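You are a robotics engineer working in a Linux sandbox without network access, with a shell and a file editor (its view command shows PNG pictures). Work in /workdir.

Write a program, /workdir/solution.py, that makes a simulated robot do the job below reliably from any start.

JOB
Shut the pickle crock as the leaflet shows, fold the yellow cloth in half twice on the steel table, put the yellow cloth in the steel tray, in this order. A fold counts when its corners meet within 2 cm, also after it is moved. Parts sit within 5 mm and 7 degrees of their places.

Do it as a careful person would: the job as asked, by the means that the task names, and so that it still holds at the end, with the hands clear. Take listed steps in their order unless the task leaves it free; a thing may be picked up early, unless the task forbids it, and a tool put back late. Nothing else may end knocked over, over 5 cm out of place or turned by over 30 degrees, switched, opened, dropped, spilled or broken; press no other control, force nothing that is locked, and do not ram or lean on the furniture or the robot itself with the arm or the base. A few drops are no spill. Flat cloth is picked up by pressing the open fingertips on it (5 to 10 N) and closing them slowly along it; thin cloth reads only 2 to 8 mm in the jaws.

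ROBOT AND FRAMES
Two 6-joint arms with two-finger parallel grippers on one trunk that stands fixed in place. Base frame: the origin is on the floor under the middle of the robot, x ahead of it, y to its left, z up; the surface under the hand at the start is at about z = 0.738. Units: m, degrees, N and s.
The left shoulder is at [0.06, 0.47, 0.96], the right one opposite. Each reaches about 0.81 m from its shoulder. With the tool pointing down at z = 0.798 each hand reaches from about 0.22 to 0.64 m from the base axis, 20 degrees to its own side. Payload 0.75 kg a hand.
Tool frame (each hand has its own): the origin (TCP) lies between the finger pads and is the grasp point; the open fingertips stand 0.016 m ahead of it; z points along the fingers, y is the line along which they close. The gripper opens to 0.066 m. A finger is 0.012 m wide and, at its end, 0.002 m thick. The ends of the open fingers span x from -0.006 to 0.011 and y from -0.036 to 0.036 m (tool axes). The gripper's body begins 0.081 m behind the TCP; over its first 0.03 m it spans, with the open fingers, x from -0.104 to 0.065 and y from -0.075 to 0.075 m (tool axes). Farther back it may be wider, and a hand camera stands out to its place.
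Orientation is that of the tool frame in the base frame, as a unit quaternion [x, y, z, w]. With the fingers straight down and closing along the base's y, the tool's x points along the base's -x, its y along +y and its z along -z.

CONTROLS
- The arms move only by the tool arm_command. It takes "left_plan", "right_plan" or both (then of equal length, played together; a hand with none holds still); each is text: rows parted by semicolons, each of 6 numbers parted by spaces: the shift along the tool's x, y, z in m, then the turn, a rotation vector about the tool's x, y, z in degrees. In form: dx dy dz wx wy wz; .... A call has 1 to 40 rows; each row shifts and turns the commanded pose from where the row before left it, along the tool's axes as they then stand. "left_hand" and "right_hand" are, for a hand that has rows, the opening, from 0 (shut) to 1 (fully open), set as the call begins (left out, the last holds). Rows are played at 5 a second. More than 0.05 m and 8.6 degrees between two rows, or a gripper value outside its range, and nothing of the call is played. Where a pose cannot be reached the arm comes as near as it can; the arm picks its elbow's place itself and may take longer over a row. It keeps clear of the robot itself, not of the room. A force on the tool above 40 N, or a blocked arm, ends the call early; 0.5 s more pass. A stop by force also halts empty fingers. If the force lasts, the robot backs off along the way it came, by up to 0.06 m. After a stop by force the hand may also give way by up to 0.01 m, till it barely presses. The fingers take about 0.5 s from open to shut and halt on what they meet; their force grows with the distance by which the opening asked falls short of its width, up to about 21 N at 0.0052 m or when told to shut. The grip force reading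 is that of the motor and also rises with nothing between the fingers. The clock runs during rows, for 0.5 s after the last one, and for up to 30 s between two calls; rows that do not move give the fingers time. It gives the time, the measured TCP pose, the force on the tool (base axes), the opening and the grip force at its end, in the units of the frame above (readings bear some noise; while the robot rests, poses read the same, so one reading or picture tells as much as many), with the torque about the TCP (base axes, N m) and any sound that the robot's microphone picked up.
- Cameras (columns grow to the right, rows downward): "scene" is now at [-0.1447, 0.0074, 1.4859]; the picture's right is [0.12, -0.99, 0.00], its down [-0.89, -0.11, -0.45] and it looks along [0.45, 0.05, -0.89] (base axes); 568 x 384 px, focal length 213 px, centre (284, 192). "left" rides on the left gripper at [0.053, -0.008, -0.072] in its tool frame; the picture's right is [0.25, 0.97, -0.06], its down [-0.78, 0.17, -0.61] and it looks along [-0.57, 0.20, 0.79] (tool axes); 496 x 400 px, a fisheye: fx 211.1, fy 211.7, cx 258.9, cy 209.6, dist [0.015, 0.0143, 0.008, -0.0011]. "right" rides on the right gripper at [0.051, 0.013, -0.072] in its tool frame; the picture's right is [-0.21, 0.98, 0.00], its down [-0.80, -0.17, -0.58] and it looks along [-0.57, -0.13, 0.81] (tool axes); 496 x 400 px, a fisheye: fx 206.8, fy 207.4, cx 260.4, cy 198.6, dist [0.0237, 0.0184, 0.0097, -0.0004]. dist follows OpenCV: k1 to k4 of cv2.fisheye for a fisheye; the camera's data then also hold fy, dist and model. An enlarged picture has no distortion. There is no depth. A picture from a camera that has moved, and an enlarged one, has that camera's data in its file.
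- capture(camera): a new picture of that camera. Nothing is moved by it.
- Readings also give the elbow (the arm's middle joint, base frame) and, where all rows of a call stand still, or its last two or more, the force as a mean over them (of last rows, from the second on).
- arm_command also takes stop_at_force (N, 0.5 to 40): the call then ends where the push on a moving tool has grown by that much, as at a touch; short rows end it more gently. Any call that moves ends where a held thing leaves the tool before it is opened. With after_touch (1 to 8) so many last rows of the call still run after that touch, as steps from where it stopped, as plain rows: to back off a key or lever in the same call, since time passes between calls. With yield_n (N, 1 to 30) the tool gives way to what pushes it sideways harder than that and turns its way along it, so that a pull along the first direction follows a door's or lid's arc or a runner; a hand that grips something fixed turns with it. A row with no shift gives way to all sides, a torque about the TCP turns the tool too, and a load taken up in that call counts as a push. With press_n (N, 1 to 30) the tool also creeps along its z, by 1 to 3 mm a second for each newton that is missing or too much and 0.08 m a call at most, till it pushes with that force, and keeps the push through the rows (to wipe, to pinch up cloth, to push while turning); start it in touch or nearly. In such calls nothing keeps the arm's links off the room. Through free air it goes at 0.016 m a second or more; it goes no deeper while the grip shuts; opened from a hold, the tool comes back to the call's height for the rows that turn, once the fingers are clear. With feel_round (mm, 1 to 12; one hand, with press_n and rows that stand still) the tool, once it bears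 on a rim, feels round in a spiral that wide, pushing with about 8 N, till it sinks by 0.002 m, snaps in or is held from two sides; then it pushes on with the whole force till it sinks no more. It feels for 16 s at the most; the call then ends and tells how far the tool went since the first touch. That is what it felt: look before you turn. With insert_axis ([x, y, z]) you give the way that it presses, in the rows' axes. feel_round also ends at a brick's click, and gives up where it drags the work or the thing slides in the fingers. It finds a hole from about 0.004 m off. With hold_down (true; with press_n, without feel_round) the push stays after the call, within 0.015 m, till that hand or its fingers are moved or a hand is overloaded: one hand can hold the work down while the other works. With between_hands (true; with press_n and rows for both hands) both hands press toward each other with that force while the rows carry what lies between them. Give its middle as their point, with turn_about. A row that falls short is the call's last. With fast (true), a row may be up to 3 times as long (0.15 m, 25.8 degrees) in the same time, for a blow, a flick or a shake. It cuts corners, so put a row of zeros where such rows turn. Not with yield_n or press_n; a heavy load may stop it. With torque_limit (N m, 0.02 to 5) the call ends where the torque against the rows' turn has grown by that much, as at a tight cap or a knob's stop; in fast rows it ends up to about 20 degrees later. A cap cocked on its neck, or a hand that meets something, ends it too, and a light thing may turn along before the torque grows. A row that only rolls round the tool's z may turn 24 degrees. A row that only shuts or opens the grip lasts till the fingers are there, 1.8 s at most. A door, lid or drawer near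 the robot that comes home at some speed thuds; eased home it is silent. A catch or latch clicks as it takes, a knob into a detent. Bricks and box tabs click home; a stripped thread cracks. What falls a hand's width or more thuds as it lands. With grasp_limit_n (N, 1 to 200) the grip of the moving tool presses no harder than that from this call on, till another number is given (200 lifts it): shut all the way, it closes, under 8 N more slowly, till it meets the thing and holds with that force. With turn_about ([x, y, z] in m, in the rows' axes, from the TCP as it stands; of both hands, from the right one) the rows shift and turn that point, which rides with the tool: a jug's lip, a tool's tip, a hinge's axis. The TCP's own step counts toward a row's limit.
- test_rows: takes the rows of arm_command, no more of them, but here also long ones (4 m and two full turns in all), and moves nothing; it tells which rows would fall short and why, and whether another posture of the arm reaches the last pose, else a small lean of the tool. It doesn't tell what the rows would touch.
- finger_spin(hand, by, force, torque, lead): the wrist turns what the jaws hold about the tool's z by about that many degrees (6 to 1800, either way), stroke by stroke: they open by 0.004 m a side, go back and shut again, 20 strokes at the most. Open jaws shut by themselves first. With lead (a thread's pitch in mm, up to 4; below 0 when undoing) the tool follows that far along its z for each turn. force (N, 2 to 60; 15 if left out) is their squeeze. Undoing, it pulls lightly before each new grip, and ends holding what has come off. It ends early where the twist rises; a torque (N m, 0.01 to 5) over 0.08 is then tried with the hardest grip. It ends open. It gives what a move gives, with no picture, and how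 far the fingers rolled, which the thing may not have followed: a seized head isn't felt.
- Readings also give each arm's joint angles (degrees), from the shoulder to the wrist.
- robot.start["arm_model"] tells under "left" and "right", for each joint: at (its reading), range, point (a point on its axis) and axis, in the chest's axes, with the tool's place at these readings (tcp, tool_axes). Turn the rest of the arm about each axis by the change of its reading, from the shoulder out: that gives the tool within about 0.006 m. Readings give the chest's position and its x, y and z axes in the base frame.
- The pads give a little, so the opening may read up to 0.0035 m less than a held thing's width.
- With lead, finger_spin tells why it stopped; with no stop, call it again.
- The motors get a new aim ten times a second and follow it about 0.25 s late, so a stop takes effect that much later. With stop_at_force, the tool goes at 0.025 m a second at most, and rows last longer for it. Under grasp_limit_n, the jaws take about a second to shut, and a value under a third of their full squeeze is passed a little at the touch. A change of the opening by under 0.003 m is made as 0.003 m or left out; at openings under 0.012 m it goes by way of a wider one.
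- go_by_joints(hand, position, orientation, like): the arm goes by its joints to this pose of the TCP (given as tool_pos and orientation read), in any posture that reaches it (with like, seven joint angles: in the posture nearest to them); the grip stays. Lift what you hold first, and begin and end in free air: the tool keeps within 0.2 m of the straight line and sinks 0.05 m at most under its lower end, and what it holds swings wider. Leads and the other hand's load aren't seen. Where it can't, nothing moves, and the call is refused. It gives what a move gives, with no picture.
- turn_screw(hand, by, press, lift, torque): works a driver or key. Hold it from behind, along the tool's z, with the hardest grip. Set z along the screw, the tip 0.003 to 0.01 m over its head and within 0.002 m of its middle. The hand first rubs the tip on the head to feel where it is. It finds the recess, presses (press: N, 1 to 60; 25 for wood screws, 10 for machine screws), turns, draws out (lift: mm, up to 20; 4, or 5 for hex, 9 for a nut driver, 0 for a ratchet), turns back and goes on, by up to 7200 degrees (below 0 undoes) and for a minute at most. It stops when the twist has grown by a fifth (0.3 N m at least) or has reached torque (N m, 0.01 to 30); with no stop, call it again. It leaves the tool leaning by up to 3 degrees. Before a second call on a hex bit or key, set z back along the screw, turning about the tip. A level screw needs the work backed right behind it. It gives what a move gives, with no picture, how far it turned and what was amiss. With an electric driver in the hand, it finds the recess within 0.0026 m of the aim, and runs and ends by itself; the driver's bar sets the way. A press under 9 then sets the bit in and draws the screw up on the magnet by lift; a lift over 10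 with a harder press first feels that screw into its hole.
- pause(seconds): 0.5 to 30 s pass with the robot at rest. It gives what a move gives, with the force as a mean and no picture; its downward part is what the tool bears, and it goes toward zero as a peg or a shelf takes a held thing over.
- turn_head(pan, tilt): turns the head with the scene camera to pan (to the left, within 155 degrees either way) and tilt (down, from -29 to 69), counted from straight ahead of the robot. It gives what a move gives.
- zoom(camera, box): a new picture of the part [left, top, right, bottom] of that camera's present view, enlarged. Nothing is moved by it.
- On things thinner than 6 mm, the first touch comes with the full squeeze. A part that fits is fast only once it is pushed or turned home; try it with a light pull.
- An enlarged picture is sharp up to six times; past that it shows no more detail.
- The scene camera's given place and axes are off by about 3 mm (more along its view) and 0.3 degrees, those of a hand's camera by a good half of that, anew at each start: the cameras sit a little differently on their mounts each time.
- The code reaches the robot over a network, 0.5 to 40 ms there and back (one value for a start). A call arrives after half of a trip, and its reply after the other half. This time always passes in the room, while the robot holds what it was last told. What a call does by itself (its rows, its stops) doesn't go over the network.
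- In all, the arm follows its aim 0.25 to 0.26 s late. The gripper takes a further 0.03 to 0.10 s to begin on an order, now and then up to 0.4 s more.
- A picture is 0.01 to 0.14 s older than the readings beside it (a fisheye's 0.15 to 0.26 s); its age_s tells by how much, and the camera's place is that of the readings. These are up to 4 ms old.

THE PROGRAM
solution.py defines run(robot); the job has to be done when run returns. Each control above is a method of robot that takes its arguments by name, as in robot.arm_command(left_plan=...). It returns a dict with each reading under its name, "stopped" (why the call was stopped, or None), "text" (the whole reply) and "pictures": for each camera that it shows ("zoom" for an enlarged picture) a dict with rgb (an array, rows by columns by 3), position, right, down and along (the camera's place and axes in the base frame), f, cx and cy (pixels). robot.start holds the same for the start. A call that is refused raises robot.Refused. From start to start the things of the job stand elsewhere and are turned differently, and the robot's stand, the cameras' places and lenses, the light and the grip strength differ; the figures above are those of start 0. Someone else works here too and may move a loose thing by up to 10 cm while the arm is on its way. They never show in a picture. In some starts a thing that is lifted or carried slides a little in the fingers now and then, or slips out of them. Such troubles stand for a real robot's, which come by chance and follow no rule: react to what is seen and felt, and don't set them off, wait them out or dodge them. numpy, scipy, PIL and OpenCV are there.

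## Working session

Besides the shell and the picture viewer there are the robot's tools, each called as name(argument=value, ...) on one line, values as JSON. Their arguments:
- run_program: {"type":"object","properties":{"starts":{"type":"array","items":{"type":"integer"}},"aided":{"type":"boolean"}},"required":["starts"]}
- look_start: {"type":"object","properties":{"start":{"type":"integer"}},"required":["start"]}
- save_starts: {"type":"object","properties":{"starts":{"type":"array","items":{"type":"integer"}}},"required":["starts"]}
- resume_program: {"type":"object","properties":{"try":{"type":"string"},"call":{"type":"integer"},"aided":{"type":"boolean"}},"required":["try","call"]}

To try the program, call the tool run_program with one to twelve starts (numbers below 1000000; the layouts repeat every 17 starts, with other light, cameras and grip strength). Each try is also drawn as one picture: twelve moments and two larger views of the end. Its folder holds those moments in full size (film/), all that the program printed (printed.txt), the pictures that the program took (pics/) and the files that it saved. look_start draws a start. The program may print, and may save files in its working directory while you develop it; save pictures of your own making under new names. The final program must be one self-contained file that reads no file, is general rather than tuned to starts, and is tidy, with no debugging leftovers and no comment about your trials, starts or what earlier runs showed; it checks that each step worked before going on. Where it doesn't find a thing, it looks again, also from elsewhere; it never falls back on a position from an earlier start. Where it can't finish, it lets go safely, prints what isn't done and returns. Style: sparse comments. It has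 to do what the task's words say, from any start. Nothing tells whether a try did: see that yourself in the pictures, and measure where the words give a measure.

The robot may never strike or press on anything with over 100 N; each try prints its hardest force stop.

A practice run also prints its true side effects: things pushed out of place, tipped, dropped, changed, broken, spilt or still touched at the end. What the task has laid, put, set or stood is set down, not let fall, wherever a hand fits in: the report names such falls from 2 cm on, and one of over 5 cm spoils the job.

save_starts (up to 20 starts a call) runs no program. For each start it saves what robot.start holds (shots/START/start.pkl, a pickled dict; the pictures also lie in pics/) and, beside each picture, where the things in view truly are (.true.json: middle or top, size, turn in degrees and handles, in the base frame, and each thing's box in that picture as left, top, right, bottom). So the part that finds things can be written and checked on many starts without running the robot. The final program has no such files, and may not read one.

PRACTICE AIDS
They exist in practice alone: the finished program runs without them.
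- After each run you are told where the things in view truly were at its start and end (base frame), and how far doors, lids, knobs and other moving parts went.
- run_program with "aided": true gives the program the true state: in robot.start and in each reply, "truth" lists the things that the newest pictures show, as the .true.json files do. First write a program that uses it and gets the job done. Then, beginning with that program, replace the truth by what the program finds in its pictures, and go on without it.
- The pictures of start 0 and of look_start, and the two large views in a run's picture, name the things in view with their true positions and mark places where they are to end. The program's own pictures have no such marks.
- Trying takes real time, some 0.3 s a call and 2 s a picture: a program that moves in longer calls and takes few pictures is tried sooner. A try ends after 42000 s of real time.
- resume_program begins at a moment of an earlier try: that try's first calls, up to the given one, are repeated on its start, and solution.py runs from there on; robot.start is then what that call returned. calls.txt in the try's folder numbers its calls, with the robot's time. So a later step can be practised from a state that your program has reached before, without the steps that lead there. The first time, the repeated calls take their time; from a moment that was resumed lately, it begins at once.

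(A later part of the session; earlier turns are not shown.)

```bash
cd /workdir; ls; ls dev; cat dev/mk; wc -l dev/m_*.py; cat dev/m_motion.py
```

```text
__pycache__
dev
pics
runs
shots
solution.py
start0
v
a1.py
a10.py
a11.py
a12.py
a13.py
a14.py
a15.py
a16.py
a17.py
a18.py
a2.py
a3.py
a4.py
a5.py
a6.py
a7.py
a8.py
a9.py
base.py
cal.pkl
dd
env.py
f1.py
f2.py
ids.py
kin.py
last.py
lay.py
lg.py
m_cloth.py
m_motion.py
m_scene.py
m_vision.py
mk
mont.py
o1.txt
o2.txt
old
rec.py
show.py
survey.py
t1.py
t10.py
t11.py
t12.py
t13.py
t14.py
t15.py
t16.py
t17.py
t18.py
t19.py
t2.py
t3.py
t4.py
t5.py
t6.py
t7.py
t8.py
t9.py
x.py
cd /workdir/dev; cat m_motion.py m_vision.py m_scene.py m_cloth.py rec.py ids.py x.py $@ > ../solution.py; python -m py_compile ../solution.py
  201 dev/m_cloth.py
  216 dev/m_motion.py
  131 dev/m_scene.py
  190 dev/m_vision.py
  738 total
"""Shuts the pickle crock, folds the yellow cloth twice and lays it in the steel tray."""
from dataclasses import dataclass
from functools import cached_property
from itertools import product

import cv2
import numpy as np
from scipy import ndimage as ndi
from scipy.optimize import least_squares
from scipy.spatial.transform import Rotation as Rot

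UP = np.array([0.0, 0.0, 1.0])
DOWN = Rot.from_quat([0, 1, 0, 0])
HANDS = ("left", "right")

# Arm and gripper (m)
UPPER_ARM, FOREARM, HAND_LENGTH = 0.30588, 0.3, 0.19975
TIP = 0.016
FULL_OPENING = 0.066


class Setback(Exception):
    """A step did not work out."""


# ---------------------------------------------------------------- geometry

def length(v):
    return np.linalg.norm(v, axis=-1)


def unit(v):
    return v / np.maximum(length(v), 1e-12)[..., None]


def level(v):
    return v * np.array([1.0, 1.0, 0.0])


def at_height(p, z):
    return np.array([p[0], p[1], z])


def heading(v):
    return np.arctan2(v[1], v[0])


def direction(angle):
    return np.array([np.cos(angle), np.sin(angle), 0.0])


def wrap(angle, period=2 * np.pi):
    return (angle + period / 2) % period - period / 2


def attitude(yaw, lean=0.0):
    """Fingers down, closing across the heading `yaw`, their tips swung along it by `lean`."""
    return Rot.from_euler("ZY", [yaw, -lean]) * DOWN


def grid(centre, yaw, half_x, half_y, cell):
    a, b = np.meshgrid(np.arange(-half_x, half_x, cell), np.arange(-half_y, half_y, cell), indexing="ij")
    return centre + a[..., None] * direction(yaw) + b[..., None] * direction(yaw + np.pi / 2)


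def box_corners(centre, yaw, size):
    return np.array([centre + direction(yaw) * size[0] * a / 2 + direction(yaw + np.pi / 2) * size[1] * b / 2
                     for a, b in ((-1, -1), (1, -1), (1, 1), (-1, 1))])


# ---------------------------------------------------------------- motion

class Arm:
    """One arm. `pos` and `rot` are its calibrated pose; `reading` and `aim` are in the motors' terms."""

    def __init__(self, name, start):
        self.name = name
        self.side = 1 if name == "left" else -1
        self.shoulder = np.add(start["chest position"], start["arm_model"][name]["point"][1])
        self.errors = np.zeros(17)
        self.lead = np.zeros(3)
        self.read(start)
        self.aim = self.reading

    def read(self, reply):
        self.reading = np.array(reply[self.name + "_tool_pos"], float), Rot.from_quat(reply[self.name + "_orientation"])
        self.pos, self.rot = self.corrected(*self.reading)
        self.push = reply.get(self.name + "_mean force", reply[self.name + "_wrist_force"])[2]
        self.width = reply[self.name + "_gripper_width"]

    def links(self, pos, rot):
        wrist = pos - HAND_LENGTH * rot.apply(UP)
        out = wrist - self.shoulder
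        span = min(length(out), UPPER_ARM + FOREARM - 1e-6)
        slope = np.arccos(unit(out)[2]) - np.arccos((UPPER_ARM ** 2 + span ** 2 - FOREARM ** 2) / (2 * UPPER_ARM * span))
        return self.shoulder + UPPER_ARM * (np.sin(slope) * unit(level(out)) + np.cos(slope) * UP), wrist

    def error_basis(self, pos, rot):
        """How joint offsets, sag, and shifts of tool and base move the tool: one twist a column."""
        elbow, wrist = self.links(pos, rot)
        axes = rot.as_matrix().T
        across, fore = unit(np.cross(UP, wrist - self.shoulder)), unit(wrist - elbow)
        hinges = [(UP, self.shoulder), (across, self.shoulder), (across, elbow), (fore, wrist),
                  (unit(np.cross(fore, axes[2])), wrist), *((axis, pos) for axis in axes)]
        turns = [np.r_[np.cross(axis, pos - point), axis] for axis, point in hinges]
        ahead = np.cross(across, UP)
        sags = [turns[1] * (unit(elbow - self.shoulder) @ ahead - 0.5), turns[2] * (fore @ ahead - 1),
                turns[4] * (axes[2] @ ahead)]
        return np.transpose(turns + sags + [np.r_[axis, 0, 0, 0] for axis in (*axes, *np.eye(3))])

    def likely_errors(self):
        """Maps unit normals to the arm's own errors, which mostly cancel at the fingertips."""
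        spread = np.r_[0.025, 0.015, 0.02, 0.04, 0.035, 0.003, 0.003, 0.05, [0.005] * 3, [0.0015] * 3]
        shift = self.error_basis(np.array([0.42, 0.22 * self.side, 0.88]), attitude(-0.3 * self.side))[:3, :14] / 0.002
        return np.linalg.cholesky(np.linalg.inv(np.diag(spread ** -2) + shift.T @ shift))

    def corrected(self, pos, rot):
        twist = self.error_basis(pos, rot) @ self.errors
        return pos + twist[:3], Rot.from_rotvec(twist[3:]) * rot

    def uncorrected(self, pos, rot):
        raw = pos, rot
        for _ in range(3):
            twist = self.error_basis(*raw) @ self.errors
            raw = pos - twist[:3], Rot.from_rotvec(-twist[3:]) * rot
        return raw

    def reaches(self, pos, rot, spare=0.012):
        pos, rot = self.uncorrected(pos, rot)
        pos = pos + spare * unit(level(pos - self.shoulder))
        elbow, wrist = self.links(pos, rot)
        return (length(wrist - self.shoulder) < UPPER_ARM + FOREARM and elbow[2] > self.shoulder[2] + 0.05
                and unit(wrist - elbow) @ rot.apply(UP) > -0.53)

    def bearing(self, pos):
        return heading(pos - self.shoulder)


class Body:
    """Moves the arms through poses given in the base frame."""

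    RUN_UP = ((-0.008, 0.025), (-0.008, 0.025), (-0.003, 0.025), (0.0015, 0.02), (0.0015, 0.012), (0, 0.005), (0, 0))

    def __init__(self, robot):
        self.robot = robot
        self.arms = self.left, self.right = [Arm(name, robot.start) for name in HANDS]

    def send(self, rows, still=False, **options):
        """Plays up to 40 commanded poses an arm."""
        for arm, poses in rows.items():
            steps = []
            for pos, rot in poses:
                back = arm.aim[1].inv()
                steps.append([*back.apply(pos - arm.aim[0]), *(back * rot).as_rotvec(degrees=True)])
                arm.aim = pos, rot
            options[arm.name + "_plan"] = ";".join(" ".join(f"{v:.6f}" for v in step) for step in steps)
        reply = self.robot.arm_command(**options)
        for arm in self.arms:
            arm.read(reply)
        short = [arm for arm in rows if f"{arm.name} hand out of reach" in reply["text"]]
        failed = reply["stopped"] or short and not still
        for arm in rows if failed else short:
            arm.aim, arm.lead = arm.reading, np.zeros(3)
        if failed and not still:
            raise Setback(reply["stopped"] or "a pose is out of reach")

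    def move(self, paths, speed=0.18, rest=0, opening=None, **options):
        """Takes each arm through its list of poses; the lists are equally long and run in step."""
        step = speed / 5
        turn = min(0.14, 5 * step)
        rows = {arm: [arm.aim] for arm in paths}
        for goals in zip(*paths.values()):
            legs = []
            for arm, (pos, rot) in zip(paths, goals):
                (here, held), (pos, rot) = rows[arm][-1], arm.uncorrected(pos, rot)
                legs.append((arm, here, held, pos + arm.lead - here, (held.inv() * rot).as_rotvec()))
            count = int(np.ceil(max(max(length(d) / step, length(w) / turn, 1) for *_, d, w in legs)))
            for arm, here, held, d, w in legs:
                rows[arm] += [(here + d * k, held * Rot.from_rotvec(w * k)) for k in np.arange(1, count + 1) / count]
        rows = {arm: poses[1:] + poses[-1:] * rest for arm, poses in rows.items()}
        if opening is not None:
            options.update({arm.name + "_hand": opening / FULL_OPENING for arm in paths})
        for first in range(0, max(map(len, rows.values())), 40):
            self.send({arm: poses[first:first + 40] for arm, poses in rows.items()}, **options)

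    def drag(self, paths, speed=0.05):
        """Moves on with the present lead over the true pose, and so with the present push."""
        leads = {arm: arm.lead for arm in paths}
        for arm in paths:
            arm.lead = arm.aim[0] - arm.reading[0]
        self.move({arm: [(pos, arm.aim[1] * arm.reading[1].inv() * rot) for pos, rot in poses] for arm, poses in paths.items()},
                  speed, rest=2)
        for arm in paths:
            arm.lead = leads[arm]

    def shift(self, offsets, speed=0.05, rest=0):
        count = int(np.ceil(max(max(length(d) for d in offsets.values()) * 5 / speed, 1)))
        shares = np.minimum(np.arange(1, count + rest + 1) / count, 1)
        self.send({arm: [(arm.aim[0] + d * k, arm.aim[1]) for k in shares] for arm, d in offsets.items()})

    def grip(self, arms, opening, rows=3, force=200):
        self.send({arm: [arm.aim] * rows for arm in arms}, still=True, grasp_limit_n=force,
                  **{arm.name + "_hand": opening / FULL_OPENING for arm in arms})

    def settle(self, goals, within=0.0015, tries=5):
        """Comes down onto the goals by the same short run-up until the joints' friction is made up for."""
        for _ in range(tries):
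            aside = {arm: direction(arm.bearing(pos) + np.pi / 2) for arm, (pos, _) in goals.items()}
            self.move({arm: [(pos + y * aside[arm] + z * UP, rot) for y, z in self.RUN_UP]
                       for arm, (pos, rot) in goals.items()}, speed=0.12, rest=2)
            misses = {arm: pos - arm.pos for arm, (pos, _) in goals.items()}
            goals = {arm: goal for arm, goal in goals.items() if length(misses[arm] * [1, 1, 0.2]) > within}
            if not goals:
                return
            for arm in goals:
                arm.lead = np.clip(arm.lead + 0.8 * misses[arm], -0.015, 0.015)
```

```bash
cd /workdir/dev; cat m_vision.py m_scene.py
```

```text
# ---------------------------------------------------------------- pictures

LEAST_STEP = {"light": 0.04, "line": 0.03, "warm": 0.07, "yellow": 0.1, "stone": 0.15}


class View:
    """A picture, its camera, and the maps in which edges are sought."""

    def __init__(self, picture, distance=0.25):
        self.rgb = picture["rgb"]
        self.given = (np.array(picture["position"], float),
                      Rot.from_matrix(np.transpose([picture[k] for k in ("right", "down", "along")])))
        self.pos, self.axes = self.given[0], self.given[1].as_matrix()
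        self.focal = np.array([picture["f"], picture.get("fy", picture["f"])])
        self.centre = np.array([picture["cx"], picture["cy"]]) - 0.5
        self.fisheye = picture.get("dist") if picture.get("model") == "fisheye" else None
        self.size = np.array(self.rgb.shape[1::-1])
        self.scale = picture["f"] / distance
        soft = cv2.GaussianBlur(self.rgb.astype(np.float32), (0, 0), 0.8)
        red, green, blue = np.moveaxis(soft, 2, 0)
        self.dark = (soft.max(2) < 0.27 * np.percentile(soft.max(2), 90)).astype(np.float32)
        self.light = np.log(soft.mean(2) + 15)
        self.warm = 2 * (red - blue) / (red + blue + 30)
        self.yellow = 2 * (np.minimum(red, green) - blue) / (green + blue + 30)
        self.ruddy = (red - green) / np.maximum(red - blue, 10)

    @cached_property
    def stone(self):
        """About 1 where the picture is speckled, 0 on plain faces, steps and thin lines."""
        def disc(width):
            return cv2.getStructuringElement(cv2.MORPH_ELLIPSE, (2 * round(width * self.scale / 2) + 3,) * 2)

        grain = disc(0.0035)
        speckle = cv2.morphologyEx(self.light, cv2.MORPH_CLOSE, grain) - cv2.morphologyEx(self.light, cv2.MORPH_OPEN, grain)
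        speckle = cv2.morphologyEx(cv2.morphologyEx(speckle, cv2.MORPH_CLOSE, grain), cv2.MORPH_OPEN, disc(0.007))
        return cv2.GaussianBlur(np.clip(speckle / 0.25 - 0.4, 0, 1), (0, 0), 1.0)

    def correct(self, about, twist):
        turn = Rot.from_rotvec(twist[3:])
        self.pos, self.axes = about + twist[:3] + turn.apply(self.given[0] - about), (turn * self.given[1]).as_matrix()

    def lens(self, angle):
        return angle * (1 + sum(k * angle ** (2 * i + 2) for i, k in enumerate(self.fisheye)))

    def pixel(self, points):
        q = (np.asarray(points) - self.pos) @ self.axes
        if self.fisheye is None:
            return q[..., :2] / np.maximum(q[..., 2:], 1e-4) * self.focal + self.centre
        angle = np.arctan2(length(q[..., :2]), q[..., 2])[..., None]
        return unit(q[..., :2]) * self.lens(np.minimum(angle, 1.6)) * self.focal + self.centre

    def ray(self, pixels):
        m = (np.asarray(pixels, float) - self.centre) / self.focal
        return unit(np.concatenate([m, np.ones_like(m[..., :1])], -1)) @ self.axes.T

    def point(self, pixels, z):
        d = self.ray(pixels)
        return self.pos + d * (z - self.pos[2]) / np.minimum(d[..., 2:], -1e-3)

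    def shows(self, pixels, margin=3):
        return np.all((pixels > margin) & (pixels < self.size - 1 - margin), axis=-1)


class Eyes:
    """Takes pictures of places given in the base frame."""

    def __init__(self, robot, body):
        self.robot = robot
        self.scene = View(robot.start["pictures"]["scene"])
        self.riding = {}
        for arm in body.arms:
            view = self.riding[arm] = View(robot.start["pictures"][arm.name])
            view.pos, view.axes = arm.rot.inv().apply(view.pos - arm.pos), arm.rot.inv().as_matrix() @ view.axes

    def capture(self, camera):
        return View(self.robot.capture(camera=camera)["pictures"][camera])

    def turn_head(self, pan, tilt):
        self.robot.turn_head(pan=pan, tilt=tilt)
        self.robot.pause(seconds=0.5)
        self.scene = self.capture("scene")

    def zoom(self, point, half_width, arm=None):
        """An enlarged picture from the scene camera, or from that arm's."""
        camera = self.riding[arm] if arm else self.scene
        point = arm.rot.inv().apply(point - arm.pos) if arm else point
        distance = length(point - camera.pos) if arm else (point - camera.pos) @ camera.axes[:, 2]
        half = np.minimum(camera.focal * half_width / distance * [1, 1 if arm else 0.676], camera.size / 2)
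        middle = np.clip(camera.pixel(point), half, camera.size - half)
        reply = self.robot.zoom(camera=arm.name if arm else "scene", box=[int(v) for v in (*middle - half, *middle + half)])
        view = View(reply["pictures"]["zoom"], distance)
        if arm:
            view.correct(arm.reading[0], arm.error_basis(*arm.reading) @ arm.errors)
        return view


def sample(image, pixels):
    return ndi.map_coordinates(image, [pixels[..., 1], pixels[..., 0]], order=1, mode="nearest")


def polygon_edge(corners, count=30):
    """Points and tangents along a polygon that runs counter-clockwise."""
    sides = np.roll(corners, -1, 0) - corners
    share = np.linspace(0.06, 0.94, count)[None, :, None]
    return (corners[:, None] + share * sides[:, None]).reshape(-1, 3), np.repeat(unit(sides), count, 0)


def round_edge(view, foot, axis, profile, hole=False, count=60):
    """The outline of a turned shape, or of a bore, given as circles of (radius, height)."""
    angle = np.linspace(0, 2 * np.pi, count, endpoint=False)[:, None]
    first = unit(np.cross([0, 1, 0], axis))
    out = np.cos(angle) * first + np.sin(angle) * np.cross(axis, first)
    (radii, heights), eye, sign = np.transpose(profile), view.pos - foot, -1 if hole else 1
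    best = (sign * (radii - (out @ eye)[:, None]) / (eye @ axis - heights)).argmax(1)
    return foot + radii[best, None] * out + heights[best, None] * axis, sign * np.cross(axis, out)


def edge_normals(view, points, tangents):
    at = view.pixel(points)
    along = unit(view.pixel(points + 1e-4 * tangents) - at)
    return at, along[..., ::-1] * [-1, 1]


def find_edges(view, points, tangents, kind, reach):
    """For each model point the strongest fall of a map across the edge: pixels, normals, validity."""
    at, normal = edge_normals(view, points, tangents)
    steps = np.arange(-reach - 1, reach + 2.0)
    line = at[:, None] + steps[None, :, None] * normal[:, None]
    profile = sample(getattr(view, "light" if kind == "line" else kind), line)
    fall = profile[:, :-2] - profile[:, 2:]
    fall = abs(fall) if kind == "line" else fall
    best = fall.argmax(1)
    good = (best > 0) & (best < 2 * reach)
    best = np.clip(best, 1, 2 * reach - 1)
    a, b, c = (fall[np.arange(len(best)), best + k] for k in (-1, 0, 1))
    hit = at + (best - reach + np.clip(0.5 * (a - c) / (a - 2 * b + c - 1e-9), -1, 1))[:, None] * normal
    good &= (b > LEAST_STEP[kind]) & view.shows(hit) & (sample(view.dark, hit + 4 * normal) < 0.5)
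    return hit, normal, good


def edge_misses(view, points, found):
    hit, normal, good = found
    return ((view.pixel(points) - hit) * normal).sum(1)[good]


def robust(miss, scale):
    return np.sign(miss) * np.sqrt(np.log1p((miss / scale) ** 2))


def fit_edges(views, model, guess, spread, reaches=(10, 6, 3, 3), start=None):
    """Fits model(x, view) -> [(points, tangents, map)]; returns x and the share of points that agree."""
    guess, spread = np.array(guess, float), np.array(spread, float)
    x = guess if start is None else start
    for reach in reaches:
        found = [[find_edges(v, *edge, reach) for edge in model(x, v)] for v in views]

        def misses(x):
            return np.concatenate([edge_misses(v, edge[0], f) for v, fs in zip(views, found)
                                   for edge, f in zip(model(x, v), fs)])

        scaled = least_squares(lambda s: np.r_[robust(misses(guess + s * spread), reach / 4), s],
                               (x - guess) / spread, max_nfev=10).x
        x = guess + scaled * spread
    return x, np.sum(abs(misses(x)) < reach / 2) / sum(len(f[2]) for fs in found for f in fs)


def find_rectangle(view, centre, span, size, signed, avoid):
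    """The best place and yaw for a level rectangle's outline near `centre`."""
    cell, best = 0.003, (-np.inf, None, None)
    half = np.round(np.array(size[:2]) / cell / 2).astype(int)
    light = ndi.grey_closing(view.light, 9) if signed else view.light
    for yaw in np.radians(np.arange(-45, 45.1, 1.5)):
        points = grid(centre, yaw, *span, cell)
        pixels = view.pixel(points)
        top = sample(light, pixels)
        plain = view.shows(pixels) & (sample(avoid, pixels) < 0.5)
        score = 0
        for axis in (0, 1):
            slope = np.gradient(top, axis=axis) * plain
            for side in (-1, 1):
                edge = np.clip(-side * slope, -0.03, 0.03) if signed else np.minimum(abs(slope), 0.08)
                edge = ndi.uniform_filter1d(edge, int(1.8 * half[1 - axis]), 1 - axis, mode="constant")
                edge = ndi.shift(edge, -side * half[axis] * np.eye(2)[axis], order=0)
                score = score + np.sqrt(np.maximum(ndi.maximum_filter1d(edge, 3, axis) + 0.3 * edge, 0))
        at = np.unravel_index(score.argmax(), score.shape)
        if score[at] > best[0]:
            best = (score[at], points[at], yaw)
    return best[1:]


# ---------------------------------------------------------------- the table

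BOARD = (0.33, 0.21, 0.008)
TRAY = (0.275, 0.21, 0.022)
WORK_AREA = np.array([0.5, 0.0, 0.74])
HEAD_POSES = ((0, 52), (10, 47), (-10, 58))
CALIBRATION_POSES = (((0.35, 0.19, 1.02), -0.6, 0.0), ((0.34, 0.14, 0.93), -0.7, 0.0), ((0.47, 0.17, 0.92), -1.0, 0.4),
                     ((0.53, 0.21, 0.94), -1.6, 0.0), ((0.34, 0.33, 0.95), -0.5, 0.0))


class Bench:
    """The robot at the table. Places are in the frame of the scene camera, to which both hands are calibrated."""

    def __init__(self, robot):
        self.body = Body(robot)
        self.eyes = Eyes(robot, self.body)

    def park(self, arms=None):
        """Takes the hands up and out of the scene camera's view."""
        self.body.move({arm: [(at_height(arm.pos - 0.03 * unit(level(arm.pos - arm.shoulder)), max(arm.pos[2], 0.92)), arm.rot),
                              (np.array([0.32, 0.58 * arm.side, 1.03]), DOWN)] for arm in arms or self.body.arms},
                       speed=0.22, rest=1)

    def survey(self):
        for pan, tilt in HEAD_POSES:
            try:
                self.park()
                self.eyes.turn_head(pan, tilt)
                wide = self.eyes.zoom(WORK_AREA, 0.68)
                self.learn_colours(wide)
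                self.find_board(wide)
                self.calibrate([(*polygon_edge(box_corners(self.board, self.board_yaw, BOARD)), "light"),
                                self.cloth_edge(self.eyes.zoom(self.cloth_rim(wide).mean(0), 0.3))])
                return
            except Setback as setback:
                trouble = setback
        raise trouble

    def learn_colours(self, wide):
        pixels = wide.pixel(grid(WORK_AREA, 0, 0.25, 0.5, 0.01))
        self.bare_warm, self.bare_yellow = (np.percentile(sample(image, pixels), 33) for image in (wide.warm, wide.yellow))

    def coloured(self, view):
        return ndi.maximum_filter((view.warm > self.bare_warm + 0.3).astype(np.float32), 5)

    def find_board(self, wide):
        """The work board's size in the picture gives the table's height."""
        centre, yaw = find_rectangle(wide, WORK_AREA + BOARD[2] * UP, (0.45, 0.7), BOARD, True, self.coloured(wide))
        x, share = fit_edges([self.eyes.zoom(centre - [0.015, 0, 0], 0.29)],
                             lambda x, view: [(*polygon_edge(box_corners(x[:3], x[3], BOARD)), "light")],
                             [*centre, yaw], [0.02, 0.02, 0.01, 0.1])
        self.board, self.board_yaw, self.table = x[:3], x[3], x[2] - BOARD[2]
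        self.near_edge = self.board[0] + self.board[1] * np.tan(self.board_yaw) - BOARD[0] / 2 - 0.037
        if share < 0.4 or abs(self.table - WORK_AREA[2]) > 0.025:
            raise Setback("the work board is not in sight")

    def find_tray(self):
        rim = self.table + TRAY[2]
        wide = self.eyes.zoom(WORK_AREA, 0.68)
        centre, yaw = find_rectangle(wide, np.array([0.5, -np.sign(self.board[1]) * 0.3, rim]), (0.4, 0.4), TRAY, False,
                                     self.coloured(wide))
        x, share = fit_edges([self.eyes.zoom(centre, 0.23)],
                             lambda x, view: [(*polygon_edge(box_corners(at_height(x, rim), x[2], TRAY)), "line")],
                             [*centre[:2], yaw], [0.03, 0.03, 0.1], (6, 4, 4))
        if share < 0.3:
            raise Setback("the steel tray is not in sight")
        return at_height(x, self.table), x[2]

    def cloth_mask(self, view):
        alike = (view.yellow > self.bare_yellow + 0.27) & (view.ruddy < 0.47) & (view.dark < 0.5)
        labels, count = ndi.label(ndi.binary_opening(alike, iterations=2))
        if not count:
            raise Setback("no yellow cloth is in sight")
        core = labels == 1 + np.bincount(labels.ravel(), (0.47 - view.ruddy).ravel())[1:].argmax()
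        return ndi.binary_fill_holes(ndi.binary_dilation(core, iterations=3, mask=alike))

    def cloth_rim(self, view, height=0.002):
        contours = cv2.findContours(self.cloth_mask(view).astype(np.uint8), cv2.RETR_EXTERNAL, cv2.CHAIN_APPROX_NONE)[0]
        return view.point(max(contours, key=len)[:, 0], self.table + height)

    def cloth_edge(self, view):
        points = ndi.gaussian_filter1d(self.cloth_rim(view), 1.5, axis=0, mode="wrap")
        tangents = unit(np.roll(points, -3, 0) - np.roll(points, 3, 0))
        hit, _, good = find_edges(view, points, tangents, "yellow", 3)
        return view.point(hit, points[0, 2])[good][::10], tangents[good][::10], "yellow"

    def calibrate(self, edges):
        """Finds each arm's errors from how its camera sees edges that the scene camera has placed."""
        arms, views = self.body.arms, []
        for pos, yaw, lean in CALIBRATION_POSES:
            self.body.move({arm: [(np.multiply(pos, [1, arm.side, 1]), attitude(yaw * arm.side, lean))] for arm in arms},
                           speed=0.22, rest=2, opening=FULL_OPENING)
            for arm in arms:
                view = self.eyes.capture(arm.name)
                view.arm, view.tool, view.basis = arm, arm.reading[0], arm.error_basis(*arm.reading)
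                views.append(view)

        # The unknowns: fourteen for each arm, three for the scene camera's shift.
        mixing = {arm: np.zeros((17, 31)) for arm in arms}
        for k, arm in enumerate(arms):
            mixing[arm][:14, 14 * k:14 * k + 14] = arm.likely_errors()
            mixing[arm][14:, 28:] = 0.007 * np.eye(3)

        def model(x, view):
            view.correct(view.tool, view.basis @ mixing[view.arm] @ x)
            return edges

        def contrast(view, twist):
            view.correct(view.tool, twist)
            total = 0
            for points, tangents, kind in edges:
                at, normal = edge_normals(view, points, tangents)
                fall = sample(getattr(view, kind), at - 5 * normal) - sample(getattr(view, kind), at + 5 * normal)
                total += np.clip(fall, 0, 0.3)[(sample(view.dark, at + 5 * normal) < 0.5) & view.shows(at)].sum()
            return total

        x = np.zeros(31)
        twists = [np.r_[0, 0, 0, turn] for turn in product(np.radians(np.arange(-6, 6.1, 1.5)), repeat=3)]
        for first, second in zip(views[:2], views[2:4]):
            twist = max(twists, key=lambda t: contrast(first, t) + contrast(second, t))
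            x[:28] += np.linalg.pinv(first.basis @ mixing[first.arm][:, :28]) @ twist
        for count, reaches in ((4, (12, 8, 5)), (len(views), (12, 8, 5, 3))):
            x, share = fit_edges(views[:count], model, np.zeros(31), np.ones(31), reaches, start=x)
        dbg('calib', round(share, 2), x[28:] * 7, round(length(x), 1))
        if share < 0.25:
            raise Setback("the cameras do not agree on the table")
        for arm in arms:
            arm.errors = mixing[arm] @ x
            arm.pos, arm.rot = arm.corrected(*arm.reading)
```

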